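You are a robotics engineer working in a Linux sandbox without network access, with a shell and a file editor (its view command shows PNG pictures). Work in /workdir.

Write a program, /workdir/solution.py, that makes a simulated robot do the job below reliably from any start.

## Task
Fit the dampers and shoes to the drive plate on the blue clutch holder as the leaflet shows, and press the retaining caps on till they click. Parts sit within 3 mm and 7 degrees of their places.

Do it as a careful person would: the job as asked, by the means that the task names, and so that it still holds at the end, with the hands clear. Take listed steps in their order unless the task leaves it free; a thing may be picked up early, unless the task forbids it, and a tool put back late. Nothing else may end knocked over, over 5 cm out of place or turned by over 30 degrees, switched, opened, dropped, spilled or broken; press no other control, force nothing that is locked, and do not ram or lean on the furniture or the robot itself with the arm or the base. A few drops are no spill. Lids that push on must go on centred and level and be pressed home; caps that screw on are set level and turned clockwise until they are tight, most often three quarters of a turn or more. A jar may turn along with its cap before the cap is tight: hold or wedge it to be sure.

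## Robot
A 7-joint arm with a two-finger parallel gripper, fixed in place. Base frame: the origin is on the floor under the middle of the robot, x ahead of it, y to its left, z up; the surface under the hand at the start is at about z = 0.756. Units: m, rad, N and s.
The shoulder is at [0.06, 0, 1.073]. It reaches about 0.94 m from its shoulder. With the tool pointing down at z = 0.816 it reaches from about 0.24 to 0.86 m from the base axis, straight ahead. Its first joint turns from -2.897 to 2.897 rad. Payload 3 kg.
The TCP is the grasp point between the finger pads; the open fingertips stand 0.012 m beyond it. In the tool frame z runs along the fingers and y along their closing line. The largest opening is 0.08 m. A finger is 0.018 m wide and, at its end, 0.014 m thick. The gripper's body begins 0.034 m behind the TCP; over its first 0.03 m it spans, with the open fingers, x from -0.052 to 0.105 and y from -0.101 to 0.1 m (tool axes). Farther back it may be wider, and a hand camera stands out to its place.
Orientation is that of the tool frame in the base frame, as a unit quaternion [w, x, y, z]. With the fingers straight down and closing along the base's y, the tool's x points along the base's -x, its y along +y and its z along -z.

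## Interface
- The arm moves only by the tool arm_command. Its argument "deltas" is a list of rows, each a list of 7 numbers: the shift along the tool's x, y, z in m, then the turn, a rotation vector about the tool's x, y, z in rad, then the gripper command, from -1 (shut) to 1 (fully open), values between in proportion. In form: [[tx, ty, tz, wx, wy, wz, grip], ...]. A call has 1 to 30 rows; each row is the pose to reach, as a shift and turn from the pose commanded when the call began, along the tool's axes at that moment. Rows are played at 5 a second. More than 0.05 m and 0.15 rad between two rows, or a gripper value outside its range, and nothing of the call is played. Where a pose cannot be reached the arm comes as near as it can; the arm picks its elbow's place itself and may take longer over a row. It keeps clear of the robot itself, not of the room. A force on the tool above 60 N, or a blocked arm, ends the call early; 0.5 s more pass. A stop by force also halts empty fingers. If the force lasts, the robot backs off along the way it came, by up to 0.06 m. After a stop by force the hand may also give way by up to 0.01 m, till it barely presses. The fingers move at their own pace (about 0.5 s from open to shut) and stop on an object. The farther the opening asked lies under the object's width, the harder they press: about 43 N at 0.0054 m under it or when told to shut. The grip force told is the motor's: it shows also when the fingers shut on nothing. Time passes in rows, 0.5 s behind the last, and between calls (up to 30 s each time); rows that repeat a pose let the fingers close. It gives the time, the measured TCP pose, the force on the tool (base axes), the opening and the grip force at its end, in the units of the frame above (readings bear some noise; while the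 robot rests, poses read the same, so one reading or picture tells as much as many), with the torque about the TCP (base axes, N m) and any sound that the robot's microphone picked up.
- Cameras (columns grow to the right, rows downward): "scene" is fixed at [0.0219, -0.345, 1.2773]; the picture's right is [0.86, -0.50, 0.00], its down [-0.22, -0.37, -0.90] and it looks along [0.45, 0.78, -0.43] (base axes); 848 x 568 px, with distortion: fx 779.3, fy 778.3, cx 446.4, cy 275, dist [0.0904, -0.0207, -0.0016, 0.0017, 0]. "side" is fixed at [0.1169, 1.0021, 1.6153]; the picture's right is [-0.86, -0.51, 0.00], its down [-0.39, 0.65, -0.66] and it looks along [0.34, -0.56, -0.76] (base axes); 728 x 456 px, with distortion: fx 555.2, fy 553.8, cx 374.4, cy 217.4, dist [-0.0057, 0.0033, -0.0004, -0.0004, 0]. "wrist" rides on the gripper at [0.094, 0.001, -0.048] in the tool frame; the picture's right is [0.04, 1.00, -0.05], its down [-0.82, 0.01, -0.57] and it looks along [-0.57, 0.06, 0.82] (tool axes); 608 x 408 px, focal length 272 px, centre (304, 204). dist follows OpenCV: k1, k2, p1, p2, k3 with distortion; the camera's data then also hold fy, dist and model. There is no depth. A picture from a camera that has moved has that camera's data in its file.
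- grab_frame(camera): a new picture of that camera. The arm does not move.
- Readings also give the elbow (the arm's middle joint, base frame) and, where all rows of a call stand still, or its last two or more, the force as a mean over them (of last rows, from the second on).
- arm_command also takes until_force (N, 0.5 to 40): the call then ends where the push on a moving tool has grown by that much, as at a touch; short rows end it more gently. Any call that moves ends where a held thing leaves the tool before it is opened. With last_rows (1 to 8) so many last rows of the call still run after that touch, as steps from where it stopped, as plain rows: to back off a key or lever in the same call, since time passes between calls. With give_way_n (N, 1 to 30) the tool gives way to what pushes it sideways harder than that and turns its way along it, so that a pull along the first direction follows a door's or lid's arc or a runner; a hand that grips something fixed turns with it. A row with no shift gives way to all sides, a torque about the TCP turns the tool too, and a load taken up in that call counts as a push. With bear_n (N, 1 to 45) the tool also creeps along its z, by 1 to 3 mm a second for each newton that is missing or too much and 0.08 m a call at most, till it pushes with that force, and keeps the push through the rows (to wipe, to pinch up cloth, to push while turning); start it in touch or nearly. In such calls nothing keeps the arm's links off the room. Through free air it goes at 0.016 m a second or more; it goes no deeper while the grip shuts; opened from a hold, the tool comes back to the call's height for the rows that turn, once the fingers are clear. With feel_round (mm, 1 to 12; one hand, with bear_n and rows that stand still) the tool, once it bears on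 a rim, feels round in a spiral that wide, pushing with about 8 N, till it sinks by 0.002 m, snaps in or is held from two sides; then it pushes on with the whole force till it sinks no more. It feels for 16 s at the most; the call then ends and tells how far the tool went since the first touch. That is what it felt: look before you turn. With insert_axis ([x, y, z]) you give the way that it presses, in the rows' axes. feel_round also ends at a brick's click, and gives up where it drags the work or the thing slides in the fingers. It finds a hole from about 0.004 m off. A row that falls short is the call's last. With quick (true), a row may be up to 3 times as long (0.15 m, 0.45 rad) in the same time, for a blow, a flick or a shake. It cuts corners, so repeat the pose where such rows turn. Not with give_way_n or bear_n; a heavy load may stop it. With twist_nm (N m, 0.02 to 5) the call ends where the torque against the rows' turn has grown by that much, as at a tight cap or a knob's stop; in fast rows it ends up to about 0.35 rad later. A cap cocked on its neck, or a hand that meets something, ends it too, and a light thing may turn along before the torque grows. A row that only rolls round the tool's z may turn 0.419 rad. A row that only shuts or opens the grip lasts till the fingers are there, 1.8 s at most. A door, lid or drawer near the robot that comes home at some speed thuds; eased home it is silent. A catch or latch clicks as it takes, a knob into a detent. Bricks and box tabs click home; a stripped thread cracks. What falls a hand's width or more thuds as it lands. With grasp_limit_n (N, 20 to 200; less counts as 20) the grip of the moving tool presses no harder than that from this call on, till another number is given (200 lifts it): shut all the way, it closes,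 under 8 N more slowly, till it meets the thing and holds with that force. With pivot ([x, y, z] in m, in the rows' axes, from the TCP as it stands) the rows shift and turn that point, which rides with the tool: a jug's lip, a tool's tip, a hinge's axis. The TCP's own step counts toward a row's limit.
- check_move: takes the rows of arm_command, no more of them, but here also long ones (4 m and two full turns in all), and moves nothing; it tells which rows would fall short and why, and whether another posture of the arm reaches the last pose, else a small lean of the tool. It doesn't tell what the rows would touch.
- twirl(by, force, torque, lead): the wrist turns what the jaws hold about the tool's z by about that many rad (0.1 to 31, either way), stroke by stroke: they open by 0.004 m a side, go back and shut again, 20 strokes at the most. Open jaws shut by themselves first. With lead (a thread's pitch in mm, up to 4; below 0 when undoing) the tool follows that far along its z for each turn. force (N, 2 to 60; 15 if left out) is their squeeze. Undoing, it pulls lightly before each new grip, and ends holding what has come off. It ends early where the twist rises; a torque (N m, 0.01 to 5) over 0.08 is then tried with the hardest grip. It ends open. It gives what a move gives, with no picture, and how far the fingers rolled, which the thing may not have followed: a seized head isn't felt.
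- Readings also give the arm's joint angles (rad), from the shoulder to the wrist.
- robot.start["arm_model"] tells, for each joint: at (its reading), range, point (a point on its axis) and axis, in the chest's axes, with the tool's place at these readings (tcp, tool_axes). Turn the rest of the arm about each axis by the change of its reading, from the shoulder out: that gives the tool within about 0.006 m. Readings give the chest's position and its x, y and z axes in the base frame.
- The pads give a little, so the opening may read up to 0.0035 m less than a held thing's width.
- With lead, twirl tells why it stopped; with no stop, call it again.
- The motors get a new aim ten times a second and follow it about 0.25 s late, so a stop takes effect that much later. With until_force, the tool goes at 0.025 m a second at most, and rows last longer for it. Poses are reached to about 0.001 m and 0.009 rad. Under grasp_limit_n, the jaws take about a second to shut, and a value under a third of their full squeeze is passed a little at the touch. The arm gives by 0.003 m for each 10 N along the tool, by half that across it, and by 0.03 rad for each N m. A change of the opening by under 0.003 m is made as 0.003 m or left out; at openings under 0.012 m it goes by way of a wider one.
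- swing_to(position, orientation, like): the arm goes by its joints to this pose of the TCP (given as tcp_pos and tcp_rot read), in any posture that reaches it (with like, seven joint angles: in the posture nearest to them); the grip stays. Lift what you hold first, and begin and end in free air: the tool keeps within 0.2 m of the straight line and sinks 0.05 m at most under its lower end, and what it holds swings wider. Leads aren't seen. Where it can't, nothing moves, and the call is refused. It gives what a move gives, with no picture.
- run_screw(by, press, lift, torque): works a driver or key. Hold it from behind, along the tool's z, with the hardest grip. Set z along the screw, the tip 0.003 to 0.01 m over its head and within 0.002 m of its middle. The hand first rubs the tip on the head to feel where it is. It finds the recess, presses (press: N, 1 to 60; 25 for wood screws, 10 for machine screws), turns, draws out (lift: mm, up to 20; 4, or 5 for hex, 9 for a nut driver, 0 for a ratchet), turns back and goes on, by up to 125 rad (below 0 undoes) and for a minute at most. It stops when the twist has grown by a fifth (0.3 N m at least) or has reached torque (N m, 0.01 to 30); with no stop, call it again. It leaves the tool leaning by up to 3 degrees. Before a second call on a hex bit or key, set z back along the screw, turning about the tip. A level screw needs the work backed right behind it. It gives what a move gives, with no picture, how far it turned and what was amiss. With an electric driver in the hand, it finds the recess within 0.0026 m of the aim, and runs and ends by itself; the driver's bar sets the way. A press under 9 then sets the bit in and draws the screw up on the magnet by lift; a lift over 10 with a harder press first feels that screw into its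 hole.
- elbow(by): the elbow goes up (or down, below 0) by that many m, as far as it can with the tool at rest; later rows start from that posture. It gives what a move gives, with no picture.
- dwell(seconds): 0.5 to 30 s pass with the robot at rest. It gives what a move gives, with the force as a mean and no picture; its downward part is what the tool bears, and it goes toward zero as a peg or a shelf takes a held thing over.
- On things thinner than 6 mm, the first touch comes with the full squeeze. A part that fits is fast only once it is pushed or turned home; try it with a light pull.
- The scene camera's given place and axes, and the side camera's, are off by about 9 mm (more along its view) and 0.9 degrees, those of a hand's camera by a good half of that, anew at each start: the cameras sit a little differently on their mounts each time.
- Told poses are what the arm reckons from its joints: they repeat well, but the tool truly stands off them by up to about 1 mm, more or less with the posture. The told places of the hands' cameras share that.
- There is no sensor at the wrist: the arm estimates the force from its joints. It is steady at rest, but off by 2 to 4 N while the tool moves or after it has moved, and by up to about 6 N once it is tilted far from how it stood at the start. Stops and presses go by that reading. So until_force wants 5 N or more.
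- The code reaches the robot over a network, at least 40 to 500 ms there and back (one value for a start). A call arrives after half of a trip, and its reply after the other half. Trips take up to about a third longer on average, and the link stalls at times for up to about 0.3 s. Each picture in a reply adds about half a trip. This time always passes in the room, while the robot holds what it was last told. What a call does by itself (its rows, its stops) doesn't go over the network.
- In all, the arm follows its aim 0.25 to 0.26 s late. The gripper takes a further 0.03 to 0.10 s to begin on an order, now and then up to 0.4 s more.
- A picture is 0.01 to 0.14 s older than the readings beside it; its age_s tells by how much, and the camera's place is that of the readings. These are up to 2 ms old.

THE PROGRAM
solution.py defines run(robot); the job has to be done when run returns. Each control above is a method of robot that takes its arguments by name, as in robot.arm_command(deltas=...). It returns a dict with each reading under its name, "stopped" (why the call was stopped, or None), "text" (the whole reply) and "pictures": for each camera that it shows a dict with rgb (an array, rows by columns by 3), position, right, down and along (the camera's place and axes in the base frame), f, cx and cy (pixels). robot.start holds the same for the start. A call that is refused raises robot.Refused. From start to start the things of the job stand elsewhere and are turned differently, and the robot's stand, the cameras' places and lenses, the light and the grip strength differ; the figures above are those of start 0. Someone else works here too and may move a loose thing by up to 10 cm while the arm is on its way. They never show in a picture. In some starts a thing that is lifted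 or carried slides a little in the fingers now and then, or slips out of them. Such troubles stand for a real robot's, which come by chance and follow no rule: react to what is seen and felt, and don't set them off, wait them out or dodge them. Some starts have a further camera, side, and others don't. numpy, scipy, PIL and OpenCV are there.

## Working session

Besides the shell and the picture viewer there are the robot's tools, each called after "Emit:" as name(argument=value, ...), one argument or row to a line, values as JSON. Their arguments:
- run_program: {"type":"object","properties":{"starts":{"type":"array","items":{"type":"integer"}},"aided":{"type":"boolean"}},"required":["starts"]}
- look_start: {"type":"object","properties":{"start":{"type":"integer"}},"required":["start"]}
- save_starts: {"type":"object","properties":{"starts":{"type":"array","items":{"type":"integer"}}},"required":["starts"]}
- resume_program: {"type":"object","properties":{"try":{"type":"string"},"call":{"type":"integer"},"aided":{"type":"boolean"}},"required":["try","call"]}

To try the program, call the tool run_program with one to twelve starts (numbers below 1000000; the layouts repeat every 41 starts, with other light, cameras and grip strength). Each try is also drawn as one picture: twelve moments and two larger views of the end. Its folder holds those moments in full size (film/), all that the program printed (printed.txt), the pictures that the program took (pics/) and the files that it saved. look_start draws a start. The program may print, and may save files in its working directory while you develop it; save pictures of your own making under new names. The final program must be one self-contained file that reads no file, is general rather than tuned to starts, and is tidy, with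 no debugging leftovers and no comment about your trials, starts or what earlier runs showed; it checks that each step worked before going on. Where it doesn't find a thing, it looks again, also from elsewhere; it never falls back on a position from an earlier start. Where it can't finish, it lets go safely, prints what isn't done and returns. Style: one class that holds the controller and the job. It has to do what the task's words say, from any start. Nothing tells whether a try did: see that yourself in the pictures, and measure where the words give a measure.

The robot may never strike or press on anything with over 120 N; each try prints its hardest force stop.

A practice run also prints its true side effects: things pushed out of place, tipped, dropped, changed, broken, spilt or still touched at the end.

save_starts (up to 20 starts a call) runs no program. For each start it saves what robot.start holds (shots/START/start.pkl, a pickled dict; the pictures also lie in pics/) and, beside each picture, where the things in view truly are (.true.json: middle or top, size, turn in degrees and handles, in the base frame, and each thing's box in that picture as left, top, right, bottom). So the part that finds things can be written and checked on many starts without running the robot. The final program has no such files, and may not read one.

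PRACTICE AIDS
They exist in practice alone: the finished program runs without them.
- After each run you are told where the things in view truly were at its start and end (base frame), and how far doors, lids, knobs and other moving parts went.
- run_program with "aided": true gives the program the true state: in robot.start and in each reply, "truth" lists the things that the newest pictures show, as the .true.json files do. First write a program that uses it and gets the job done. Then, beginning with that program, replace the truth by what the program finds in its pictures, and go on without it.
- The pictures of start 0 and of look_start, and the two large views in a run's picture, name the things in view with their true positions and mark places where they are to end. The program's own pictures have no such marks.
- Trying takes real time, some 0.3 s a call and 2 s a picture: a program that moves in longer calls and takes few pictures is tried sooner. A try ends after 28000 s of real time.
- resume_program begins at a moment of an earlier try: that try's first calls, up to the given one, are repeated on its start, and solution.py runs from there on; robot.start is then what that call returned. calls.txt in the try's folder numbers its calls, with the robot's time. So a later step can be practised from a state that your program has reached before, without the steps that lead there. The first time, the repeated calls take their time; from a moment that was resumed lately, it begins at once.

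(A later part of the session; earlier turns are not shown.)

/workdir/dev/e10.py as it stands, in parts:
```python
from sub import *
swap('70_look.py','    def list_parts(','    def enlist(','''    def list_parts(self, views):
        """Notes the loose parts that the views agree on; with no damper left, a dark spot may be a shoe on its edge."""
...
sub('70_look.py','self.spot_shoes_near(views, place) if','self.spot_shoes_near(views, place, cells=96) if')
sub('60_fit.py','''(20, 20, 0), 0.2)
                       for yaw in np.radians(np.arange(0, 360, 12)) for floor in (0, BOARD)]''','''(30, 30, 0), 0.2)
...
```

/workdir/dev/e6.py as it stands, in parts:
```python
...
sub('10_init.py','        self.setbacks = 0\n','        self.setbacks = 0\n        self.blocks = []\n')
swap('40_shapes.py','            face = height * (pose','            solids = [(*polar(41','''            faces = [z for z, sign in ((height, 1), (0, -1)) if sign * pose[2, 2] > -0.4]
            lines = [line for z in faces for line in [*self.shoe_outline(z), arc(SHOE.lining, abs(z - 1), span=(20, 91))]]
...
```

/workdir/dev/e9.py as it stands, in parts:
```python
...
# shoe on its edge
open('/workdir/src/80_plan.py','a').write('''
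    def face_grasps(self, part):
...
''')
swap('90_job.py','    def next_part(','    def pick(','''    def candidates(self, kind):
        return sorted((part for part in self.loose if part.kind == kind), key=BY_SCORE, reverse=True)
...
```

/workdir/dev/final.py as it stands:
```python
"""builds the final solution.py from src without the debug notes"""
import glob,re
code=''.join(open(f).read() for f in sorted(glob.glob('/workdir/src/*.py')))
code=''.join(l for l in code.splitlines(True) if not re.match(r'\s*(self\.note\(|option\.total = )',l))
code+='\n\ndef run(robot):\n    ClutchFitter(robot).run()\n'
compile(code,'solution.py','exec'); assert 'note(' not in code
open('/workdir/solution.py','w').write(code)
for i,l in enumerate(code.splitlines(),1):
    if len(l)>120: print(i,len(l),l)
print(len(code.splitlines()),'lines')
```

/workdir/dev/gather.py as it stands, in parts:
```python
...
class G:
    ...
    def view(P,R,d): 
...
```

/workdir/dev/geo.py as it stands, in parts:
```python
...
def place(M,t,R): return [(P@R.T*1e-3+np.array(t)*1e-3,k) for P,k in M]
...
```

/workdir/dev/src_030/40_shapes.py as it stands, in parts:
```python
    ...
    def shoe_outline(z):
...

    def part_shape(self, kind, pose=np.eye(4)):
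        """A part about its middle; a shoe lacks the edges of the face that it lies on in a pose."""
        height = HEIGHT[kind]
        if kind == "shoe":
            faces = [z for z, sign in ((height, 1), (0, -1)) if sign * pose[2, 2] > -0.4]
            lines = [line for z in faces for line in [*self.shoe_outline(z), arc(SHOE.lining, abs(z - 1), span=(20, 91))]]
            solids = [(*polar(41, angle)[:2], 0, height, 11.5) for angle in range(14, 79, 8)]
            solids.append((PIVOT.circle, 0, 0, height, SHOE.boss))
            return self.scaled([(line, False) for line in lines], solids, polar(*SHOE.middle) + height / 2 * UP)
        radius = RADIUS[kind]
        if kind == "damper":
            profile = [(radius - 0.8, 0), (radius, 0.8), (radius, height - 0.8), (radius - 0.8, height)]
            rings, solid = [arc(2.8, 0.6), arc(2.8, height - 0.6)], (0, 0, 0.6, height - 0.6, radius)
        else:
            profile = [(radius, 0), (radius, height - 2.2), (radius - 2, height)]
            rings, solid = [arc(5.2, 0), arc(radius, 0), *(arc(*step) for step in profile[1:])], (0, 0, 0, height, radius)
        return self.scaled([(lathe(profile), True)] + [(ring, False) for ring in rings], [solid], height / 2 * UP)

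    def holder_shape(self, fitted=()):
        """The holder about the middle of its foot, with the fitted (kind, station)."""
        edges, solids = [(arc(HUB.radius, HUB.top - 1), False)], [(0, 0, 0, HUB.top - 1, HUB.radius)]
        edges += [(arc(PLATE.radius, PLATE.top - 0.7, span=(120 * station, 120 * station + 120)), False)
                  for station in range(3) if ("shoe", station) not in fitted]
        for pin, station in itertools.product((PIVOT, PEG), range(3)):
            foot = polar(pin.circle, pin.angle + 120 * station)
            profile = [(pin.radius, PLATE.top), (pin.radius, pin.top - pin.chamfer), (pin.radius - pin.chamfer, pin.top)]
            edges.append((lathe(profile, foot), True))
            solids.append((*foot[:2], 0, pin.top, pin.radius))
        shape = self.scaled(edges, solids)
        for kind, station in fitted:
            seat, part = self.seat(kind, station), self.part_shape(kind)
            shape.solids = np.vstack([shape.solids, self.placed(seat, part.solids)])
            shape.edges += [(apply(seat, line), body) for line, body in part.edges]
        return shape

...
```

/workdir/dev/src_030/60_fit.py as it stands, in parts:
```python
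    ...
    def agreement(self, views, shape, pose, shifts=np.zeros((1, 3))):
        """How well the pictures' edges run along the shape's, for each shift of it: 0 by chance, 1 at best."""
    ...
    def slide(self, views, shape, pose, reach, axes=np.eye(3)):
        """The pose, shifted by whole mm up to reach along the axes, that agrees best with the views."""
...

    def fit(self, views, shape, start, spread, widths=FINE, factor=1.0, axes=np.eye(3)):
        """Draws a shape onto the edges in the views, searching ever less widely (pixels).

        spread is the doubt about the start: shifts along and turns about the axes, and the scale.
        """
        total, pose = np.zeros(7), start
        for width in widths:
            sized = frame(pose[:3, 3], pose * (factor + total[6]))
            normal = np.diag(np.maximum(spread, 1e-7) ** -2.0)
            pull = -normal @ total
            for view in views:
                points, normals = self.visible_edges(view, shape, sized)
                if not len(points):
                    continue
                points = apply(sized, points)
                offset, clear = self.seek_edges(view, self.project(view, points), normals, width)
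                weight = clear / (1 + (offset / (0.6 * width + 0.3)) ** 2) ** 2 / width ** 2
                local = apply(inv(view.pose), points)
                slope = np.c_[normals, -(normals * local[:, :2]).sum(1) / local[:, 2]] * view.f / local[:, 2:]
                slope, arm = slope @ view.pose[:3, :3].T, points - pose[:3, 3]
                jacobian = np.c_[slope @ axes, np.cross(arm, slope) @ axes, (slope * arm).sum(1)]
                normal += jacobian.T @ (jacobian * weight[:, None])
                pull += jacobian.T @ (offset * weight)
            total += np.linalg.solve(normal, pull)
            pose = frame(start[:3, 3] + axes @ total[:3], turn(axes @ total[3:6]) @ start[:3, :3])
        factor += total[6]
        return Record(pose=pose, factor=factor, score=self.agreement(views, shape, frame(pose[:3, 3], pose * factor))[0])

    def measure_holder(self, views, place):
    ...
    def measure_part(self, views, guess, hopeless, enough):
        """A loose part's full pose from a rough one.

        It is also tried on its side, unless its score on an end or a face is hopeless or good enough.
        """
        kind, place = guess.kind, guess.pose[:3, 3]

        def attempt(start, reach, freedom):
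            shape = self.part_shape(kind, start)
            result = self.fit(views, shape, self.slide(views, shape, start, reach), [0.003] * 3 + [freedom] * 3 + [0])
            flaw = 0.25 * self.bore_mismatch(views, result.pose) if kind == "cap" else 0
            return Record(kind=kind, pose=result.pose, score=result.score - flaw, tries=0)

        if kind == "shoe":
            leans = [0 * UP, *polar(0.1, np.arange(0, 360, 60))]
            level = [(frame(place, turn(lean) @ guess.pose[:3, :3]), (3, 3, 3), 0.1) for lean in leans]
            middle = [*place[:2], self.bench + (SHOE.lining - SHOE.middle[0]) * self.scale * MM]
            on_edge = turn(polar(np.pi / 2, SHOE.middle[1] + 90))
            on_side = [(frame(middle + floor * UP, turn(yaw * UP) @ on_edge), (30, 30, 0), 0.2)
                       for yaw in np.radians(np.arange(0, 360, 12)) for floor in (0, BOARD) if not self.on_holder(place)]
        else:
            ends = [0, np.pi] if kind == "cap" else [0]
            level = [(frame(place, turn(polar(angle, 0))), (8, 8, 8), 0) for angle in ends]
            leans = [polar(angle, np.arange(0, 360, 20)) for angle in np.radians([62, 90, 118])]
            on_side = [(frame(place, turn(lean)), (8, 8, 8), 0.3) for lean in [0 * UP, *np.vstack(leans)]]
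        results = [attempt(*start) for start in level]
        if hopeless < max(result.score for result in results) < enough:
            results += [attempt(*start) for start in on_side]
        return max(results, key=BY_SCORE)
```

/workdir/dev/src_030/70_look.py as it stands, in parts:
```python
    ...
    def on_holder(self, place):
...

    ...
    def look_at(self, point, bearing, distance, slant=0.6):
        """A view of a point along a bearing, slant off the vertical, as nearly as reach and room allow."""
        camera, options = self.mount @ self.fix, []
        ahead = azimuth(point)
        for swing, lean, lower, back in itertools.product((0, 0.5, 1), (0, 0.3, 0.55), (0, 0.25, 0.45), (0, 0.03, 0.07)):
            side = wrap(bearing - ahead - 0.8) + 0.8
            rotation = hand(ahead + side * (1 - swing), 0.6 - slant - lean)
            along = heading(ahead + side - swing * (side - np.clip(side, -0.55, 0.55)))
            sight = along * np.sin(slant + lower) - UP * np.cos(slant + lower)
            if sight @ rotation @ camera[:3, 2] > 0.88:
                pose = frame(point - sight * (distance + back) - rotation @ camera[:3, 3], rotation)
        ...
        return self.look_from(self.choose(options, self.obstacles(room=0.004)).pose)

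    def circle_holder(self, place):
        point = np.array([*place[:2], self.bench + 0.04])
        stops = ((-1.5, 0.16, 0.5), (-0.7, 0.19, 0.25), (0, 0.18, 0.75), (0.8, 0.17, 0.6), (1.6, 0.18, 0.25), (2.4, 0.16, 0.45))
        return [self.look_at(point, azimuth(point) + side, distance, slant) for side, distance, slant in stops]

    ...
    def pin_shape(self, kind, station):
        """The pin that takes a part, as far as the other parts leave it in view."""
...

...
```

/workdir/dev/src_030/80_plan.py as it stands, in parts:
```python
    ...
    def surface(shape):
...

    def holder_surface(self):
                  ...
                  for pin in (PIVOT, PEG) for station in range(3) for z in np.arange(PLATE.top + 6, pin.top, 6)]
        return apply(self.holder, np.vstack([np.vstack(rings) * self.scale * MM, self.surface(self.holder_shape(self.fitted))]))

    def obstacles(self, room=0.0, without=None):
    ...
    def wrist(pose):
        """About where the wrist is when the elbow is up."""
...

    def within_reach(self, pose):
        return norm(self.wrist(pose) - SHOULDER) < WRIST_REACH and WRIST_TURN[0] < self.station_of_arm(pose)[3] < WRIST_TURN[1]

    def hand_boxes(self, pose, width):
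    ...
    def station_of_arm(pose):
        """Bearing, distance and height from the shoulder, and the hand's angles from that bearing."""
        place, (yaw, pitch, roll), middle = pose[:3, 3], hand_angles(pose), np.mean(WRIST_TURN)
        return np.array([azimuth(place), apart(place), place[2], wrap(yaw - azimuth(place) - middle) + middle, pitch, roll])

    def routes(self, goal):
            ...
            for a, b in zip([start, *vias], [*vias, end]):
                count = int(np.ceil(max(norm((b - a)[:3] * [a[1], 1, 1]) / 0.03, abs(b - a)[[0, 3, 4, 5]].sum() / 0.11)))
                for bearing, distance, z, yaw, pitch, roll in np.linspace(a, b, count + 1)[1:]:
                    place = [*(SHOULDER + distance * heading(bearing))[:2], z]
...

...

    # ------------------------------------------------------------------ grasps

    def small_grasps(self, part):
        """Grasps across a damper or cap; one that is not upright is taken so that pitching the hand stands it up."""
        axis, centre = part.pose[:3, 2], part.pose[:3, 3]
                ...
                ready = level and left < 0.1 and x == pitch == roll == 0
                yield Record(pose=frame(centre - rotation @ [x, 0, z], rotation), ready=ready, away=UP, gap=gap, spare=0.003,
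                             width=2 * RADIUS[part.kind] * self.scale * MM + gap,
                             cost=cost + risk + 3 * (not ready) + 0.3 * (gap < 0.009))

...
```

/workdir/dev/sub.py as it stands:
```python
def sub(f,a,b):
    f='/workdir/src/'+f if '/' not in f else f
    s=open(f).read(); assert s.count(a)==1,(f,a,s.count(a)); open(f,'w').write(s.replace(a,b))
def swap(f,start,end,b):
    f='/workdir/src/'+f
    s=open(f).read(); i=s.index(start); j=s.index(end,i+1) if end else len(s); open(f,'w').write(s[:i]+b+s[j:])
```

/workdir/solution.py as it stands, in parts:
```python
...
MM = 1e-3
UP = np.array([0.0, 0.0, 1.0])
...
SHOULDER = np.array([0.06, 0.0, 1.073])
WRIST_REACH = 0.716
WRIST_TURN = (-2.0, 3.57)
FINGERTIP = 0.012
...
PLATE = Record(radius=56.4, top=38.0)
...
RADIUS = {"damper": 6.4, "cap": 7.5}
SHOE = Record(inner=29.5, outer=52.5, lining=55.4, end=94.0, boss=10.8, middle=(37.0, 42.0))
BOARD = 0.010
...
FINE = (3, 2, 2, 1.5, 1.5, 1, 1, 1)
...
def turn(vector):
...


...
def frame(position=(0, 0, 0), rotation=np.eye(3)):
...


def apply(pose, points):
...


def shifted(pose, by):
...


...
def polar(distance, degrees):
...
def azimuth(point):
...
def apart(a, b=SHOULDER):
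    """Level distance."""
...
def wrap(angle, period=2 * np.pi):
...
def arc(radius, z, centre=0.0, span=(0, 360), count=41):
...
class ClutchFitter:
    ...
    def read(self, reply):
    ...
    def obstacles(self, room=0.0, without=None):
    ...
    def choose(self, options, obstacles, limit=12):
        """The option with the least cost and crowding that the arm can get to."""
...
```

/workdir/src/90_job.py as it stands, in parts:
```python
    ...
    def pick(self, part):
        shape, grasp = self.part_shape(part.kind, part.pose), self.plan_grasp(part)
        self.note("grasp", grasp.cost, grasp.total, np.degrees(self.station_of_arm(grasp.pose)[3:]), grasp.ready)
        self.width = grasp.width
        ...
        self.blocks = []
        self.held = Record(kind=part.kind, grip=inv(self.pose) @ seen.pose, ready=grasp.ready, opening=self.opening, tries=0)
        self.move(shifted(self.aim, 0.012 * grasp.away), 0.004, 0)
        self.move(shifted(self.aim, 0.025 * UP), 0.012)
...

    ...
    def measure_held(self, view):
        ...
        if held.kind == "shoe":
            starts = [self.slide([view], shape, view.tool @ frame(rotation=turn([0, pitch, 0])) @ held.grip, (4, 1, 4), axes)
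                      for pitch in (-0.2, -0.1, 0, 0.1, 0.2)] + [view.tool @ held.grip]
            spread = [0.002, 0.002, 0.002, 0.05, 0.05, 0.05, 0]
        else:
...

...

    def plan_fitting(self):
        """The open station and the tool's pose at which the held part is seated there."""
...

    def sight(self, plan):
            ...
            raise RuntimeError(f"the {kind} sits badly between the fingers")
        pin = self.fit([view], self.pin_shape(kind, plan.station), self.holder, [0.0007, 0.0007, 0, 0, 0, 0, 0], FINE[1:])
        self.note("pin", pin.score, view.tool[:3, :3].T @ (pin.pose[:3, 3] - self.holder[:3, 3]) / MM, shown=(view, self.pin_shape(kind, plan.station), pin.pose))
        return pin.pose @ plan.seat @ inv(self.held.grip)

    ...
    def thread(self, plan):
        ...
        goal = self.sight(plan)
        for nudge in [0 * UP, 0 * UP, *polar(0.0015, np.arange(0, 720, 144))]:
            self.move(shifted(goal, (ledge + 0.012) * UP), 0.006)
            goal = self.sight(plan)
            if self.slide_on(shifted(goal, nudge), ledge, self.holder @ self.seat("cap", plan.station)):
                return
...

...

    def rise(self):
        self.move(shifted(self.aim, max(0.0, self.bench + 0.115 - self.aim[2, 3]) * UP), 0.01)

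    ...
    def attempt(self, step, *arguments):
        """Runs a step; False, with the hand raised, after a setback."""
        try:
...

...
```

```bash
cd /workdir/dev; cat > e11.py <<'EOF'
from sub import *
sub('40_shapes.py','''            lines = [line for z in faces for line in [*self.shoe_outline(z), arc(SHOE.lining, abs(z - 1), span=(20, 91))]]
''','''            lines = [line for z in faces
                     for line in [*self.shoe_outline(z), arc(SHOE.lining, abs(z - 1), span=(20, 91))]]
''')
sub('40_shapes.py','''            rings, solid = [arc(5.2, 0), arc(radius, 0), *(arc(*step) for step in profile[1:])], (0, 0, 0, height, radius)
''','''            rings = [arc(5.2, 0), *(arc(*step) for step in profile)]
            solid = (0, 0, 0, height, radius)
''')
sub('40_shapes.py','''            rings, solid = [arc(2.8, 0.6), arc(2.8, height - 0.6)], (0, 0, 0.6, height - 0.6, radius)
''','''            rings = [arc(2.8, 0.6), arc(2.8, height - 0.6)]
            solid = (0, 0, 0.6, height - 0.6, radius)
''')
sub('40_shapes.py','''            profile = [(pin.radius, PLATE.top), (pin.radius, pin.top - pin.chamfer), (pin.radius - pin.chamfer, pin.top)]
''','''            profile = [(pin.radius, PLATE.top), (pin.radius, pin.top - pin.chamfer),
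                       (pin.radius - pin.chamfer, pin.top)]
''')
sub('60_fit.py','''        return Record(pose=pose, factor=factor, score=self.agreement(views, shape, frame(pose[:3, 3], pose * factor))[0])
''','''        score = self.agreement(views, shape, frame(pose[:3, 3], pose * factor))[0]
        return Record(pose=pose, factor=factor, score=score)
''')
sub('60_fit.py','''            on_edge = turn(polar(np.pi / 2, SHOE.middle[1] + 90))
''','''            on_edge = turn(polar(np.pi / 2, SHOE.middle[1] + 90))
            floors = () if self.on_holder(place) else (0, BOARD)
''')
sub('60_fit.py','for floor in (0, BOARD) if not self.on_holder(place)]','for floor in floors]')
sub('70_look.py','''        for swing, lean, lower, back in itertools.product((0, 0.5, 1), (0, 0.3, 0.55), (0, 0.25, 0.45), (0, 0.03, 0.07)):
''','''        concessions = itertools.product((0, 0.5, 1), (0, 0.3, 0.55), (0, 0.25, 0.45), (0, 0.03, 0.07))
        for swing, lean, lower, back in concessions:
''')
sub('70_look.py','(0, 0.18, 0.75), (0.8, 0.17, 0.6),','(0, 0.18, 0.75),\n                 (0.8, 0.17, 0.6),')
sub('80_plan.py','''        return apply(self.holder, np.vstack([np.vstack(rings) * self.scale * MM, self.surface(self.holder_shape(self.fitted))]))
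''','''        rims = self.surface(self.holder_shape(self.fitted))
        return apply(self.holder, np.vstack([np.vstack(rings) * self.scale * MM, rims]))
''')
sub('80_plan.py','''        return norm(self.wrist(pose) - SHOULDER) < WRIST_REACH and WRIST_TURN[0] < self.station_of_arm(pose)[3] < WRIST_TURN[1]
''','''        turned = self.station_of_arm(pose)[3]
        return norm(self.wrist(pose) - SHOULDER) < WRIST_REACH and WRIST_TURN[0] < turned < WRIST_TURN[1]
''')
sub('80_plan.py','''        return np.array([azimuth(place), apart(place), place[2], wrap(yaw - azimuth(place) - middle) + middle, pitch, roll])
''','''        turned = wrap(yaw - azimuth(place) - middle) + middle
        return np.array([azimuth(place), apart(place), place[2], turned, pitch, roll])
''')
sub('80_plan.py','''                count = int(np.ceil(max(norm((b - a)[:3] * [a[1], 1, 1]) / 0.03, abs(b - a)[[0, 3, 4, 5]].sum() / 0.11)))
''','''                length, angle = norm((b - a)[:3] * [a[1], 1, 1]), abs(b - a)[[0, 3, 4, 5]].sum()
                count = int(np.ceil(max(length / 0.03, angle / 0.11)))
''')
sub('80_plan.py','''away=UP, gap=gap, spare=0.003,
                             width=2 * RADIUS''','''away=UP, gap=gap,
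                             spare=0.003, width=2 * RADIUS''')
sub('80_plan.py','''-- grasps
''','''-- grasps
    # A grasp is ready if the part can be fitted as it is then held. gap is the room between the
    # open fingers and the part, and spare is how far short of its depth the hand may stop.
''')
sub('90_job.py','''ready=grasp.ready, opening=self.opening, tries=0)''','''ready=grasp.ready,
                           opening=self.opening, tries=0)''')
sub('90_job.py','''            starts = [self.slide([view], shape, view.tool @ frame(rotation=turn([0, pitch, 0])) @ held.grip, (4, 1, 4), axes)
                      for pitch in (-0.2, -0.1, 0, 0.1, 0.2)] + [view.tool @ held.grip]
''','''            grips = [frame(rotation=turn([0, pitch, 0])) @ held.grip for pitch in (-0.2, -0.1, 0, 0.1, 0.2)]
            starts = [self.slide([view], shape, view.tool @ grip, (4, 1, 4), axes) for grip in grips]
            starts.append(view.tool @ held.grip)
''')
sub('90_job.py','''        pin = self.fit([view], self.pin_shape(kind, plan.station), self.holder, [0.0007, 0.0007, 0, 0, 0, 0, 0], FINE[1:])
''','''        shape = self.pin_shape(kind, plan.station)
        pin = self.fit([view], shape, self.holder, [0.0007, 0.0007, 0, 0, 0, 0, 0], FINE[1:])
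''')
sub('90_job.py','''    def plan_fitting(self):''','''    # ------------------------------------------------------------------ fitting parts

    def plan_fitting(self):''')
sub('90_job.py','''    def rise(self):''','''    # ------------------------------------------------------------------ the job

    def rise(self):''')
sub('90_job.py','''        for nudge in [0 * UP,''','''        for offset in [0 * UP,''')
sub('90_job.py','shifted(goal, nudge)','shifted(goal, offset)')
sub('90_job.py','''        """Runs a step; False, with the hand raised, after a setback."""''','''        """Runs a step; after a setback it raises the hand and gives False."""''')
import glob
for f in glob.glob('/workdir/src/*.py'):
    s=open(f).read(); open(f,'w').write(s.replace('station_of_arm','posture'))
EOF
python e11.py; python final.py; python - <<'EOF'
import ast,re,symtable,builtins
src=open('/workdir/solution.py').read(); tree=ast.parse(src)
# unused functions / constants / locals, undefined names
for n in ast.walk(tree):
    if isinstance(n,ast.FunctionDef):
        if len(re.findall(r'\b'+n.name+r'\b',src))<2: print('unused def',n.name)
        st={x.id for x in ast.walk(n) if isinstance(x,ast.Name) and isinstance(x.ctx,ast.Store)}|{a.arg for a in n.args.args}
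        ld={x.id for x in ast.walk(n) if isinstance(x,ast.Name) and isinstance(x.ctx,ast.Load)}
        if st-ld-{'_'}: print('unused local',n.name,st-ld-{'_'})
top=symtable.symtable(src,'s','exec'); G={s.get_name() for s in top.get_symbols() if s.is_assigned() or s.is_imported()}
def walk(t):
    for s in t.get_symbols():
        if s.is_global() and s.get_name() not in G and not hasattr(builtins,s.get_name()): print('undefined',s.get_name())
    for c in t.get_children(): walk(c)
walk(top)
for g in G:
    if len(re.findall(r'\b'+g+r'\b',src))<2: print('unused global',g)
defs={n.name for n in ast.walk(tree) if isinstance(n,ast.FunctionDef)}|{n.attr for n in ast.walk(tree) if isinstance(n,ast.Attribute) and isinstance(n.ctx,ast.Store)}
print('unknown attrs',set(re.findall(r'self\.(\w+)',src))-defs)
EOF
grep -n -i -E "truth|open\(|start [0-9]|trial|debug|imwrite" ../solution.py; sed -n '1195,1245p' ../solution.py
```

```text
1470 122         obstacles = obstacles[(apart(obstacles[:, :3], place) > 0.009) & (obstacles[:, 2] > place[2] - FINGERTIP + 0.001)]
1534 lines
unused def __init__
unknown attrs set()

        way = max(polar(0.018, np.arange(0, 360, 15)), key=room)
        spots = points[points[:, 2] > points[:, 2].max() - 0.003]
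        options = [Record(pose=frame(spot + FINGERTIP * UP, hand(yaw)), cost=50 * apart(spot, centre), width=0)
                   for spot in [spots.mean(0), *spots] for yaw in azimuth(centre) + np.arange(-1.5, 3.2, 0.3)]
        taller = obstacles[obstacles[:, 2] > spots[0][2] - 0.001]
        pose = self.choose(options, np.vstack(taller[:, None] - shares * np.r_[way, 0])).pose
        self.grip(0)
        self.travel(shifted(pose, 0.03 * UP))
        self.lower(-0.035 * UP, 5)
        self.move(shifted(self.aim, way), 0.002)
        self.move(shifted(self.aim, 0.035 * UP), 0.005)
        part.pose, part.score, self.blocks = shifted(part.pose, 0.7 * way), 1, []

    def pick(self, part):
        shape, grasp = self.part_shape(part.kind, part.pose), self.plan_grasp(part)
        self.width = grasp.width
        self.travel(shifted(grasp.pose, 0.03 * grasp.away))
        view = self.past_holder(self.snap(), part.pose[:3, 3])
        seen = self.fit([view], shape, part.pose, [0.002, 0.002, 0, 0, 0, 0, 0])
        if seen.score < 0.3 and len(self.visible_edges(view, shape, part.pose)[0]) > 25:
            raise RuntimeError(f"the {part.kind} is no longer where it was")
        goal = (seen.pose @ inv(part.pose) @ grasp.pose)[:3, 3]
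        for short in (0.005, 0):
            if not self.lower(goal + short * grasp.away - self.pose[:3, 3], 7):
                if (self.pose[:3, 3] - goal) @ grasp.away > grasp.spare:
                    self.remember_block(goal + 0.004 * UP)
                    raise RuntimeError(f"something is in the way to the {part.kind}")
                self.move(shifted(self.aim, 0.001 * UP))
                break
        self.grip(0, 20 if part.kind == "damper" else 200)
        give = 0.007 if part.kind == "damper" else 0.0055
        if not -give < self.opening - (grasp.width - grasp.gap) < 0.0035:
            self.grip(grasp.width)
            raise RuntimeError(f"the fingers missed the {part.kind}")
        self.strike_off(part)
        self.blocks = []
        self.held = Record(kind=part.kind, grip=inv(self.pose) @ seen.pose, ready=grasp.ready,
                           opening=self.opening, tries=0)
        self.move(shifted(self.aim, 0.012 * grasp.away), 0.004, 0)
        self.move(shifted(self.aim, 0.025 * UP), 0.012)
        if grasp.ready:
            taken = self.held.grip
            self.measure_held(self.snap())
            if self.held.grip[2, 3] > taken[2, 3] + 0.0035:
                self.put_at(shifted(seen.pose @ inv(self.held.grip), 0.001 * UP))
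                raise RuntimeError(f"the {part.kind} slid in the fingers and was put back")

    def remember_block(self, goal):
        """Notes the places of the fingertips as obstacles."""
        tips = box([0], (-self.width / 2 - 0.007, self.width / 2 + 0.007), [FINGERTIP - 0.002])
```

```bash
cd /workdir/dev; python - <<'EOF'
from sub import *
sub('90_job.py','''        obstacles = obstacles[(apart(obstacles[:, :3], place) > 0.009) & (obstacles[:, 2] > place[2] - FINGERTIP + 0.001)]
        pose = self.choose(options, obstacles).pose
''','''        around = (apart(obstacles[:, :3], place) > 0.009) & (obstacles[:, 2] > place[2] - FINGERTIP + 0.001)
        pose = self.choose(options, obstacles[around]).pose
''')
sub('90_job.py','''    def pick(self, part):
''','''    def pick(self, part):
        """Takes a part up, after a last look, and checks by the opening and by sight that it is held."""
''')
EOF
python final.py; cp ../solution.py final_032.py
```

```text
1535 lines
```

Emit:
run_program(
  starts=[206,207,208,209,210,214,224,225,227,234,237,216],
)

```text
start 206: the program ran to its end; ended at 521 s after 364 calls; force stops 0; side effects: none; picture: runs/032_start206/film.png
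truly, at the start (base frame, m): clutch holder middle [0.337, 0.614, 0.798], turned -153.0 degrees; rubber damper middle [0.502, 0.398, 0.773], turned -83.0 degrees; clutch shoe middle [0.133, 0.694, 0.785], turned -16.0 degrees; rubber damper middle [0.524, 0.484, 0.773], turned 94.0 degrees; clutch shoe middle [0.215, 0.743, 0.785], turned 164.0 degrees; rubber damper middle [0.275, 0.558, 0.773], turned -179.0 degrees; clutch shoe middle [0.256, 0.768, 0.785], turned -19.0 degrees; retaining cap middle [0.354, 0.489, 0.782], turned 127.0 degrees; retaining cap middle [0.469, 0.478, 0.782], turned -112.0 degrees; retaining cap middle [0.389, 0.458, 0.782], turned -95.0 degrees; shoe board middle [0.215, 0.728, 0.772], turned -46.0 degrees; damper board middle [0.437, 0.514, 0.771], turned -35.0 degrees
truly, at the end (base frame, m): clutch holder middle [0.374, 0.685, 0.798], turned -145.0 degrees; rubber damper middle [0.412, 0.697, 0.811], turned -135.0 degrees; clutch shoe middle [0.351, 0.66, 0.812], turned -176.0 degrees; rubber damper middle [0.365, 0.646, 0.811], turned 148.0 degrees; clutch shoe middle [0.364, 0.718, 0.812], turned 64.0 degrees; rubber damper middle [0.345, 0.713, 0.811], turned -151.0 degrees; clutch shoe middle [0.407, 0.677, 0.812], turned -56.0 degrees; retaining cap middle [0.399, 0.65, 0.825], turned 132.0 degrees; retaining cap middle [0.392, 0.724, 0.825], turned -99.0 degrees; retaining cap middle [0.331, 0.681, 0.825], turned -83.0 degrees; damper board middle [0.437, 0.514, 0.771], turned -35.0 degrees
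All dampers, shoes and caps are fitted.

start 207: the program ran to its end; ended at 597 s after 391 calls; force stops 0; side effects: none; picture: runs/032_start207/film.png
truly, at the start (base frame, m): clutch holder middle [0.367, 0.501, 0.799], turned 128.0 degrees; rubber damper middle [0.523, 0.461, 0.781], turned -19.0 degrees; clutch shoe middle [0.239, 0.606, 0.783], turned 78.0 degrees; rubber damper middle [0.526, 0.528, 0.771], turned 69.0 degrees; clutch shoe middle [0.313, 0.68, 0.783], turned 129.0 degrees; rubber damper middle [0.561, 0.413, 0.781], turned -21.0 degrees; clutch shoe middle [0.317, 0.773, 0.783], turned -168.0 degrees; retaining cap middle [0.456, 0.386, 0.78], turned -143.0 degrees; retaining cap middle [0.546, 0.514, 0.78], turned -68.0 degrees; retaining cap middle [0.49, 0.505, 0.77], turned 146.0 degrees; shoe board middle [0.268, 0.708, 0.769], turned -26.0 degrees
truly, at the end (base frame, m): clutch holder middle [0.406, 0.592, 0.799], turned 130.0 degrees; rubber damper middle [0.363, 0.598, 0.812], turned 67.0 degrees; clutch shoe middle [0.44, 0.606, 0.813], turned -20.0 degrees; rubber damper middle [0.432, 0.626, 0.812], turned -32.0 degrees; clutch shoe middle [0.401, 0.556, 0.813], turned -140.0 degrees; rubber damper middle [0.422, 0.552, 0.812], turned 5.0 degrees; clutch shoe middle [0.377, 0.615, 0.813], turned 100.0 degrees; retaining cap middle [0.398, 0.638, 0.828], turned -134.0 degrees; retaining cap middle [0.37, 0.563, 0.828], turned -44.0 degrees; retaining cap middle [0.449, 0.576, 0.828], turned 85.0 degrees; damper board middle [0.525, 0.426, 0.769], turned -54.0 degrees
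All dampers, shoes and caps are fitted.

start 208: the program ran to its end; ended at 4054 s after 1585 calls; force stops 0; side effects: none; picture: runs/032_start208/film.png
truly, at the start (base frame, m): clutch holder middle [0.482, 0.499, 0.791], turned -42.0 degrees; rubber damper middle [0.648, 0.332, 0.766], turned 37.0 degrees; clutch shoe middle [0.334, 0.595, 0.778], turned 36.0 degrees; rubber damper middle [0.473, 0.333, 0.777], turned -67.0 degrees; clutch shoe middle [0.374, 0.661, 0.778], turned 90.0 degrees; rubber damper middle [0.584, 0.431, 0.777], turned -174.0 degrees; clutch shoe middle [0.422, 0.719, 0.778], turned -160.0 degrees; retaining cap middle [0.56, 0.415, 0.776], turned -117.0 degrees; retaining cap middle [0.561, 0.327, 0.776], turned 19.0 degrees; retaining cap middle [0.605, 0.344, 0.776], turned -63.0 degrees
truly, at the end (base frame, m): clutch holder middle [0.415, 0.47, 0.791], turned -44.0 degrees; rubber damper middle [0.454, 0.468, 0.803], turned 47.0 degrees; clutch shoe middle [0.385, 0.454, 0.804], turned 161.0 degrees; rubber damper middle [0.397, 0.504, 0.803], turned -22.0 degrees; clutch shoe middle [0.443, 0.452, 0.804], turned -75.0 degrees; rubber damper middle [0.391, 0.435, 0.813], turned -179.0 degrees; clutch shoe middle [0.416, 0.503, 0.804], turned 45.0 degrees; retaining cap middle [0.56, 0.415, 0.776], turned -117.0 degrees; retaining cap middle [0.56, 0.327, 0.776], turned 19.0 degrees; retaining cap middle [0.605, 0.344, 0.776], turned -63.0 degrees; damper board middle [0.54, 0.359, 0.765], turned -68.0 degrees
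Setback: the holder was not where it had been.
Setback: the shoe clung to a finger.
Setback: the shoe is not home on its pin.
Setback: the shoe is not home on its pin.
Setback: the shoe is not home on its pin.
Setback: the shoe is not home on its pin.
Setback: the shoe is not home on its pin.
Setback: the shoe is not home on its pin.
Setback: the shoe is not home on its pin.
Setback: the shoe is not home on its pin.
Setback: the shoe is not home on its pin.
Setback: the shoe is not home on its pin.
Setback: the shoe is not home on its pin.
Setback: the shoe is not home on its pin.
Setback: the shoe is not home on its pin.
Setback: the shoe is not home on its pin.
Setback: the shoe is not home on its pin.
Setback: the shoe is not home on its pin.
Setback: the shoe is not home on its pin.
Setback: the shoe is not home on its pin.
Not done: 1 shoe(s), 3 cap(s) not fitted.

start 209: the program ran to its end; ended at 693 s after 405 calls; force stops 0; side effects: none; picture: runs/032_start209/film.png
truly, at the start (base frame, m): clutch holder middle [0.247, 0.446, 0.788], turned 179.0 degrees; rubber damper middle [0.419, 0.395, 0.761], turned 85.0 degrees; clutch shoe middle [0.219, 0.708, 0.773], turned 133.0 degrees; rubber damper middle [0.37, 0.222, 0.771], turned -101.0 degrees; clutch shoe middle [0.141, 0.626, 0.773], turned -62.0 degrees; rubber damper middle [0.391, 0.272, 0.771], turned 179.0 degrees; clutch shoe middle [0.231, 0.64, 0.773], turned 41.0 degrees; retaining cap middle [0.282, 0.337, 0.76], turned 11.0 degrees; retaining cap middle [0.335, 0.264, 0.77], turned -72.0 degrees; retaining cap middle [0.389, 0.35, 0.77], turned 40.0 degrees; damper board middle [0.369, 0.293, 0.76], turned -50.0 degrees; broken clip middle [0.473, 0.511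, 0.756], turned -11.0 degrees; shoe board middle [0.142, 0.65, 0.76], turned -59.0 degrees
truly, at the end (base frame, m): clutch holder middle [0.247, 0.447, 0.788], turned -180.0 degrees; rubber damper middle [0.287, 0.434, 0.801], turned 175.0 degrees; clutch shoe middle [0.271, 0.421, 0.802], turned -91.0 degrees; rubber damper middle [0.238, 0.488, 0.801], turned -71.0 degrees; clutch shoe middle [0.258, 0.481, 0.802], turned 29.0 degrees; rubber damper middle [0.216, 0.418, 0.801], turned 175.0 degrees; clutch shoe middle [0.212, 0.439, 0.802], turned 149.0 degrees; retaining cap middle [0.208, 0.469, 0.817], turned -14.0 degrees; retaining cap middle [0.247, 0.401, 0.818], turned -55.0 degrees; retaining cap middle [0.286, 0.47, 0.817], turned 52.0 degrees; damper board middle [0.369, 0.293, 0.76], turned -50.0 degrees; broken clip middle [0.473, 0.511, 0.756], turned -11.0 degrees; shoe board middle [0.142, 0.65, 0.76], turned -59.0 degrees
All dampers, shoes and caps are fitted.

start 210: the program ran to its end; ended at 704 s after 411 calls; force stops 0; side effects: none; picture: runs/032_start210/film.png
truly, at the start (base frame, m): clutch holder middle [0.247, 0.524, 0.794], turned -162.0 degrees; rubber damper middle [0.489, 0.57, 0.777], turned -165.0 degrees; clutch shoe middle [0.096, 0.488, 0.778], turned -156.0 degrees; rubber damper middle [0.43, 0.631, 0.777], turned 109.0 degrees; clutch shoe middle [0.027, 0.676, 0.778], turned -44.0 degrees; rubber damper middle [0.365, 0.529, 0.767], turned 36.0 degrees; clutch shoe middle [0.13, 0.689, 0.775], turned -13.0 degrees; retaining cap middle [0.442, 0.554, 0.776], turned 140.0 degrees; retaining cap middle [0.469, 0.573, 0.776], turned -136.0 degrees; retaining cap middle [0.443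, 0.664, 0.776], turned -131.0 degrees; damper board middle [0.453, 0.597, 0.765], turned -7.0 degrees
truly, at the end (base frame, m): clutch holder middle [0.247, 0.524, 0.794], turned -162.0 degrees; rubber damper middle [0.226, 0.487, 0.807], turned -107.0 degrees; clutch shoe middle [0.278, 0.506, 0.808], turned -73.0 degrees; rubber damper middle [0.226, 0.56, 0.807], turned 124.0 degrees; clutch shoe middle [0.247, 0.56, 0.808], turned 47.0 degrees; rubber damper middle [0.289, 0.524, 0.807], turned 113.0 degrees; clutch shoe middle [0.216, 0.507, 0.808], turned 168.0 degrees; retaining cap middle [0.203, 0.534, 0.822], turned 165.0 degrees; retaining cap middle [0.261, 0.481, 0.822], turned -125.0 degrees; retaining cap middle [0.277, 0.557, 0.822], turned -131.0 degrees; shoe board middle [0.054, 0.591, 0.765], turned 2.0 degrees; damper board middle [0.453, 0.597, 0.765], turned -7.0 degrees
Setback: something is in the way to the shoe.
All dampers, shoes and caps are fitted.

start 214: the program ran to its end; ended at 689 s after 451 calls; force stops 0; side effects: none; picture: runs/032_start214/film.png
truly, at the start (base frame, m): clutch holder middle [0.56, 0.509, 0.782], turned -159.0 degrees; rubber damper middle [0.54, 0.257, 0.767], turned 125.0 degrees; clutch shoe middle [0.353, 0.497, 0.769], turned 153.0 degrees; rubber damper middle [0.642, 0.334, 0.767], turned 17.0 degrees; clutch shoe middle [0.391, 0.623, 0.769], turned 122.0 degrees; rubber damper middle [0.632, 0.418, 0.757], turned -118.0 degrees; clutch shoe middle [0.486, 0.728, 0.758], turned -157.0 degrees; retaining cap middle [0.555, 0.347, 0.766], turned -124.0 degrees; retaining cap middle [0.673, 0.385, 0.757], turned 157.0 degrees; retaining cap middle [0.59, 0.255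, 0.766], turned 162.0 degrees; shoe board middle [0.403, 0.605, 0.757], turned -57.0 degrees
truly, at the end (base frame, m): clutch holder middle [0.562, 0.512, 0.782], turned -157.0 degrees; rubber damper middle [0.54, 0.543, 0.794], turned -177.0 degrees; clutch shoe middle [0.559, 0.544, 0.794], turned 52.0 degrees; rubber damper middle [0.6, 0.515, 0.794], turned -34.0 degrees; clutch shoe middle [0.591, 0.498, 0.794], turned -68.0 degrees; rubber damper middle [0.545, 0.477, 0.794], turned -80.0 degrees; clutch shoe middle [0.535, 0.493, 0.794], turned 172.0 degrees; retaining cap middle [0.586, 0.544, 0.807], turned -124.0 degrees; retaining cap middle [0.578, 0.474, 0.807], turned 64.0 degrees; retaining cap middle [0.521, 0.517, 0.807], turned 174.0 degrees; damper board middle [0.579, 0.318, 0.756], turned -27.0 degrees; shoe board middle [0.403, 0.605, 0.757], turned -57.0 degrees
Setback: the part slipped out of the fingers.
All dampers, shoes and caps are fitted.

start 224: the program ran to its end; ended at 985 s after 553 calls; force stops 0; side effects: none; picture: runs/032_start224/film.png
truly, at the start (base frame, m): clutch holder middle [0.293, 0.469, 0.796], turned 176.0 degrees; rubber damper middle [0.492, 0.306, 0.771], turned -138.0 degrees; clutch shoe middle [0.124, 0.623, 0.782], turned -97.0 degrees; rubber damper middle [0.434, 0.356, 0.78], turned -1.0 degrees; clutch shoe middle [0.206, 0.653, 0.782], turned 17.0 degrees; rubber damper middle [0.314, 0.326, 0.771], turned 47.0 degrees; clutch shoe middle [0.348, 0.639, 0.772], turned 27.0 degrees; retaining cap middle [0.418, 0.284, 0.779], turned 30.0 degrees; retaining cap middle [0.509, 0.312, 0.77], turned -48.0 degrees; retaining cap middle [0.454, 0.422, 0.779], turned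 -91.0 degrees; damper board middle [0.444, 0.353, 0.769], turned -46.0 degrees; broken clip middle [0.471, 0.551, 0.766], turned -50.0 degrees; rag middle [0.753, 0.315, 0.783], its own corners [[0.742, 0.32, 0.774], [0.783, 0.319, 0.765], [0.869, 0.426, 0.766], [0.653, 0.338, 0.77]], 45% lying open
truly, at the end (base frame, m): clutch holder middle [0.292, 0.469, 0.796], turned 176.0 degrees; rubber damper middle [0.328, 0.454, 0.808], turned 176.0 degrees; clutch shoe middle [0.305, 0.499, 0.809], turned 25.0 degrees; rubber damper middle [0.287, 0.508, 0.808], turned 28.0 degrees; clutch shoe middle [0.313, 0.442, 0.809], turned -95.0 degrees; rubber damper middle [0.261, 0.444, 0.808], turned 0.0 degrees; clutch shoe middle [0.259, 0.464, 0.809], turned 145.0 degrees; retaining cap middle [0.33, 0.487, 0.822], turned 46.0 degrees; retaining cap middle [0.289, 0.427, 0.822], turned 51.0 degrees; retaining cap middle [0.257, 0.492, 0.822], turned -68.0 degrees; damper board middle [0.444, 0.354, 0.769], turned -45.0 degrees; broken clip middle [0.471, 0.551, 0.766], turned -50.0 degrees; shoe board middle [0.217, 0.66, 0.769], turned -33.0 degrees
Setback: no loose damper is to be seen.
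Setback: no loose damper is to be seen.
Setback: no loose damper is to be seen.
All dampers, shoes and caps are fitted.

start 225: the program ran to its end; ended at 586 s after 382 calls; force stops 0; side effects: none; picture: runs/032_start225/film.png
truly, at the start (base frame, m): clutch holder middle [0.33, 0.495, 0.783], turned -131.0 degrees; rubber damper middle [0.424, 0.37, 0.768], turned -51.0 degrees; clutch shoe middle [0.064, 0.548, 0.769], turned 167.0 degrees; rubber damper middle [0.487, 0.428, 0.758], turned -72.0 degrees; clutch shoe middle [0.163, 0.521, 0.769], turned -116.0 degrees; rubber damper middle [0.356, 0.356, 0.768], turned -115.0 degrees; clutch shoe middle [0.15, 0.712, 0.769], turned 43.0 degrees; retaining cap middle [0.393, 0.407, 0.767], turned -72.0 degrees; retaining cap middle [0.336, 0.385, 0.767], turned -93.0 degrees; retaining cap middle [0.321, 0.315, 0.759], turned -38.0 degrees; damper board middle [0.403, 0.378, 0.757], turned -45.0 degrees; rag middle [0.733, 0.41, 0.77], its own corners [[0.721, 0.413, 0.761], [0.761, 0.422, 0.752], [0.82, 0.545, 0.753], [0.63, 0.41, 0.757]], 45% lying open
truly, at the end (base frame, m): clutch holder middle [0.337, 0.496, 0.783], turned -131.0 degrees; rubber damper middle [0.302, 0.515, 0.796], turned 8.0 degrees; clutch shoe middle [0.37, 0.496, 0.797], turned -41.0 degrees; rubber damper middle [0.37, 0.516, 0.796], turned -122.0 degrees; clutch shoe middle [0.32, 0.466, 0.797], turned -162.0 degrees; rubber damper middle [0.337, 0.456, 0.796], turned -120.0 degrees; clutch shoe middle [0.319, 0.524, 0.797], turned 77.0 degrees; retaining cap middle [0.345, 0.537, 0.81], turned -69.0 degrees; retaining cap middle [0.368, 0.467, 0.81], turned -82.0 degrees; retaining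 cap middle [0.296, 0.482, 0.81], turned -39.0 degrees; damper board middle [0.403, 0.378, 0.757], turned -45.0 degrees; broken clip middle [0.429, 0.598, 0.753], turned 173.0 degrees; shoe board middle [0.154, 0.612, 0.757], turned -40.0 degrees
All dampers, shoes and caps are fitted.

start 227: the program ran to its end; ended at 971 s after 493 calls; force stops 0; side effects: none; picture: runs/032_start227/film.png
truly, at the start (base frame, m): clutch holder middle [0.415, 0.579, 0.784], turned -14.0 degrees; rubber damper middle [0.528, 0.551, 0.768], turned 156.0 degrees; clutch shoe middle [0.185, 0.693, 0.768], turned -175.0 degrees; rubber damper middle [0.434, 0.436, 0.758], turned -83.0 degrees; clutch shoe middle [0.292, 0.687, 0.765], turned -105.0 degrees; rubber damper middle [0.53, 0.429, 0.768], turned 10.0 degrees; clutch shoe middle [0.247, 0.819, 0.768], turned 22.0 degrees; retaining cap middle [0.484, 0.466, 0.767], turned -102.0 degrees; retaining cap middle [0.478, 0.527, 0.759], turned -130.0 degrees; retaining cap middle [0.566, 0.535, 0.767], turned -178.0 degrees; damper board middle [0.545, 0.509, 0.756], turned -22.0 degrees
truly, at the end (base frame, m): clutch holder middle [0.414, 0.579, 0.784], turned -13.0 degrees; rubber damper middle [0.45, 0.598, 0.797], turned 109.0 degrees; clutch shoe middle [0.448, 0.578, 0.798], turned -43.0 degrees; rubber damper middle [0.38, 0.6, 0.797], turned -26.0 degrees; clutch shoe middle [0.396, 0.549, 0.798], turned -164.0 degrees; rubber damper middle [0.413, 0.538, 0.797], turned 32.0 degrees; clutch shoe middle [0.398, 0.609, 0.798], turned 76.0 degrees; retaining cap middle [0.424, 0.621, 0.812], turned -88.0 degrees; retaining cap middle [0.446, 0.549, 0.812], turned -75.0 degrees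; retaining cap middle [0.372, 0.566, 0.812], turned -158.0 degrees; damper board middle [0.545, 0.509, 0.756], turned -22.0 degrees
Setback: the damper is no longer where it was.
All dampers, shoes and caps are fitted.

start 234: the program ran to its end; ended at 713 s after 471 calls; force stops 0; side effects: none; picture: runs/032_start234/film.png
truly, at the start (base frame, m): clutch holder middle [0.648, 0.209, 0.801], turned 72.0 degrees; rubber damper middle [0.471, 0.082, 0.785], turned -111.0 degrees; clutch shoe middle [0.517, 0.405, 0.786], turned -27.0 degrees; rubber damper middle [0.496, 0.116, 0.774], turned -112.0 degrees; clutch shoe middle [0.616, 0.351, 0.786], turned -147.0 degrees; rubber damper middle [0.651, 0.001, 0.774], turned -99.0 degrees; clutch shoe middle [0.703, 0.429, 0.784], turned 51.0 degrees; retaining cap middle [0.578, 0.001, 0.784], turned -146.0 degrees; retaining cap middle [0.615, -0.027, 0.773], turned -43.0 degrees; retaining cap middle [0.56, 0.072, 0.784], turned -114.0 degrees
truly, at the end (base frame, m): clutch holder middle [0.648, 0.209, 0.801], turned 72.0 degrees; rubber damper middle [0.624, 0.176, 0.814], turned -106.0 degrees; clutch shoe middle [0.652, 0.245, 0.815], turned 41.0 degrees; rubber damper middle [0.631, 0.248, 0.814], turned -130.0 degrees; clutch shoe middle [0.677, 0.189, 0.815], turned -79.0 degrees; rubber damper middle [0.69, 0.205, 0.814], turned -71.0 degrees; clutch shoe middle [0.616, 0.195, 0.815], turned 161.0 degrees; retaining cap middle [0.606, 0.223, 0.828], turned -122.0 degrees; retaining cap middle [0.681, 0.239, 0.828], turned 39.0 degrees; retaining cap middle [0.657, 0.166, 0.828], turned -108.0 degrees; damper board middle [0.553, 0.046, 0.773], turned -79.0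 degrees; shoe board middle [0.606, 0.367, 0.773], turned -100.0 degrees; broken clip middle [0.74, 0.136, 0.769], turned -95.0 degrees
All dampers, shoes and caps are fitted.

start 237: the program ran to its end; ended at 751 s after 509 calls; force stops 0; side effects: none; picture: runs/032_start237/film.png
truly, at the start (base frame, m): clutch holder middle [0.524, 0.473, 0.801], turned 37.0 degrees; rubber damper middle [0.648, 0.294, 0.783], turned -40.0 degrees; clutch shoe middle [0.384, 0.479, 0.784], turned 49.0 degrees; rubber damper middle [0.585, 0.224, 0.783], turned -18.0 degrees; clutch shoe middle [0.324, 0.557, 0.784], turned -36.0 degrees; rubber damper middle [0.594, 0.366, 0.773], turned 168.0 degrees; clutch shoe middle [0.5, 0.637, 0.784], turned -116.0 degrees; retaining cap middle [0.677, 0.37, 0.772], turned -29.0 degrees; retaining cap middle [0.519, 0.304, 0.782], turned 120.0 degrees; retaining cap middle [0.588, 0.303, 0.782], turned -172.0 degrees; damper board middle [0.591, 0.27, 0.771], turned -71.0 degrees
truly, at the end (base frame, m): clutch holder middle [0.524, 0.473, 0.801], turned 38.0 degrees; rubber damper middle [0.532, 0.515, 0.814], turned -12.0 degrees; clutch shoe middle [0.488, 0.48, 0.815], turned 128.0 degrees; rubber damper middle [0.557, 0.445, 0.814], turned 56.0 degrees; clutch shoe middle [0.547, 0.501, 0.815], turned 8.0 degrees; rubber damper middle [0.483, 0.458, 0.814], turned 69.0 degrees; clutch shoe middle [0.536, 0.439, 0.815], turned -112.0 degrees; retaining cap middle [0.506, 0.43, 0.83], turned 117.0 degrees; retaining cap middle [0.57, 0.479, 0.83], turned 126.0 degrees; retaining cap middle [0.496, 0.51, 0.83], turned -150.0 degrees; damper board middle [0.591, 0.27, 0.771], turned -71.0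 degrees; shoe board middle [0.438, 0.603, 0.771], turned -53.0 degrees
Setback: the cap is no longer where it was.
All dampers, shoes and caps are fitted.

start 216: the program ran to its end; ended at 513 s after 355 calls; force stops 0; side effects: none; picture: runs/032_start216/film.png
truly, at the start (base frame, m): clutch holder middle [0.275, 0.517, 0.799], turned -100.0 degrees; rubber damper middle [0.447, 0.4, 0.785], turned 4.0 degrees; clutch shoe middle [0.106, 0.477, 0.782], turned 171.0 degrees; rubber damper middle [0.386, 0.349, 0.785], turned -77.0 degrees; clutch shoe middle [0.182, 0.611, 0.785], turned 40.0 degrees; rubber damper middle [0.379, 0.403, 0.785], turned -36.0 degrees; clutch shoe middle [0.135, 0.694, 0.785], turned -70.0 degrees; retaining cap middle [0.408, 0.432, 0.784], turned -158.0 degrees; retaining cap middle [0.378, 0.462, 0.784], turned 18.0 degrees; retaining cap middle [0.343, 0.414, 0.784], turned 10.0 degrees; shoe board middle [0.146, 0.598, 0.773], turned -25.0 degrees
truly, at the end (base frame, m): clutch holder middle [0.274, 0.517, 0.799], turned -100.0 degrees; rubber damper middle [0.292, 0.55, 0.811], turned -6.0 degrees; clutch shoe middle [0.275, 0.484, 0.812], turned -131.0 degrees; rubber damper middle [0.294, 0.484, 0.811], turned -42.0 degrees; clutch shoe middle [0.302, 0.534, 0.812], turned -11.0 degrees; rubber damper middle [0.236, 0.516, 0.811], turned 62.0 degrees; clutch shoe middle [0.246, 0.532, 0.812], turned 109.0 degrees; retaining cap middle [0.26, 0.555, 0.825], turned -142.0 degrees; retaining cap middle [0.248, 0.485, 0.825], turned -1.0 degrees; retaining cap middle [0.315, 0.51, 0.825], turned 16.0 degrees; damper board middle [0.366, 0.39, 0.773], turned -36.0 degrees; shoe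 board middle [0.146, 0.598, 0.773], turned -25.0 degrees; broken clip middle [0.34, 0.641, 0.77], turned 21.0 degrees
All dampers, shoes and caps are fitted.
```

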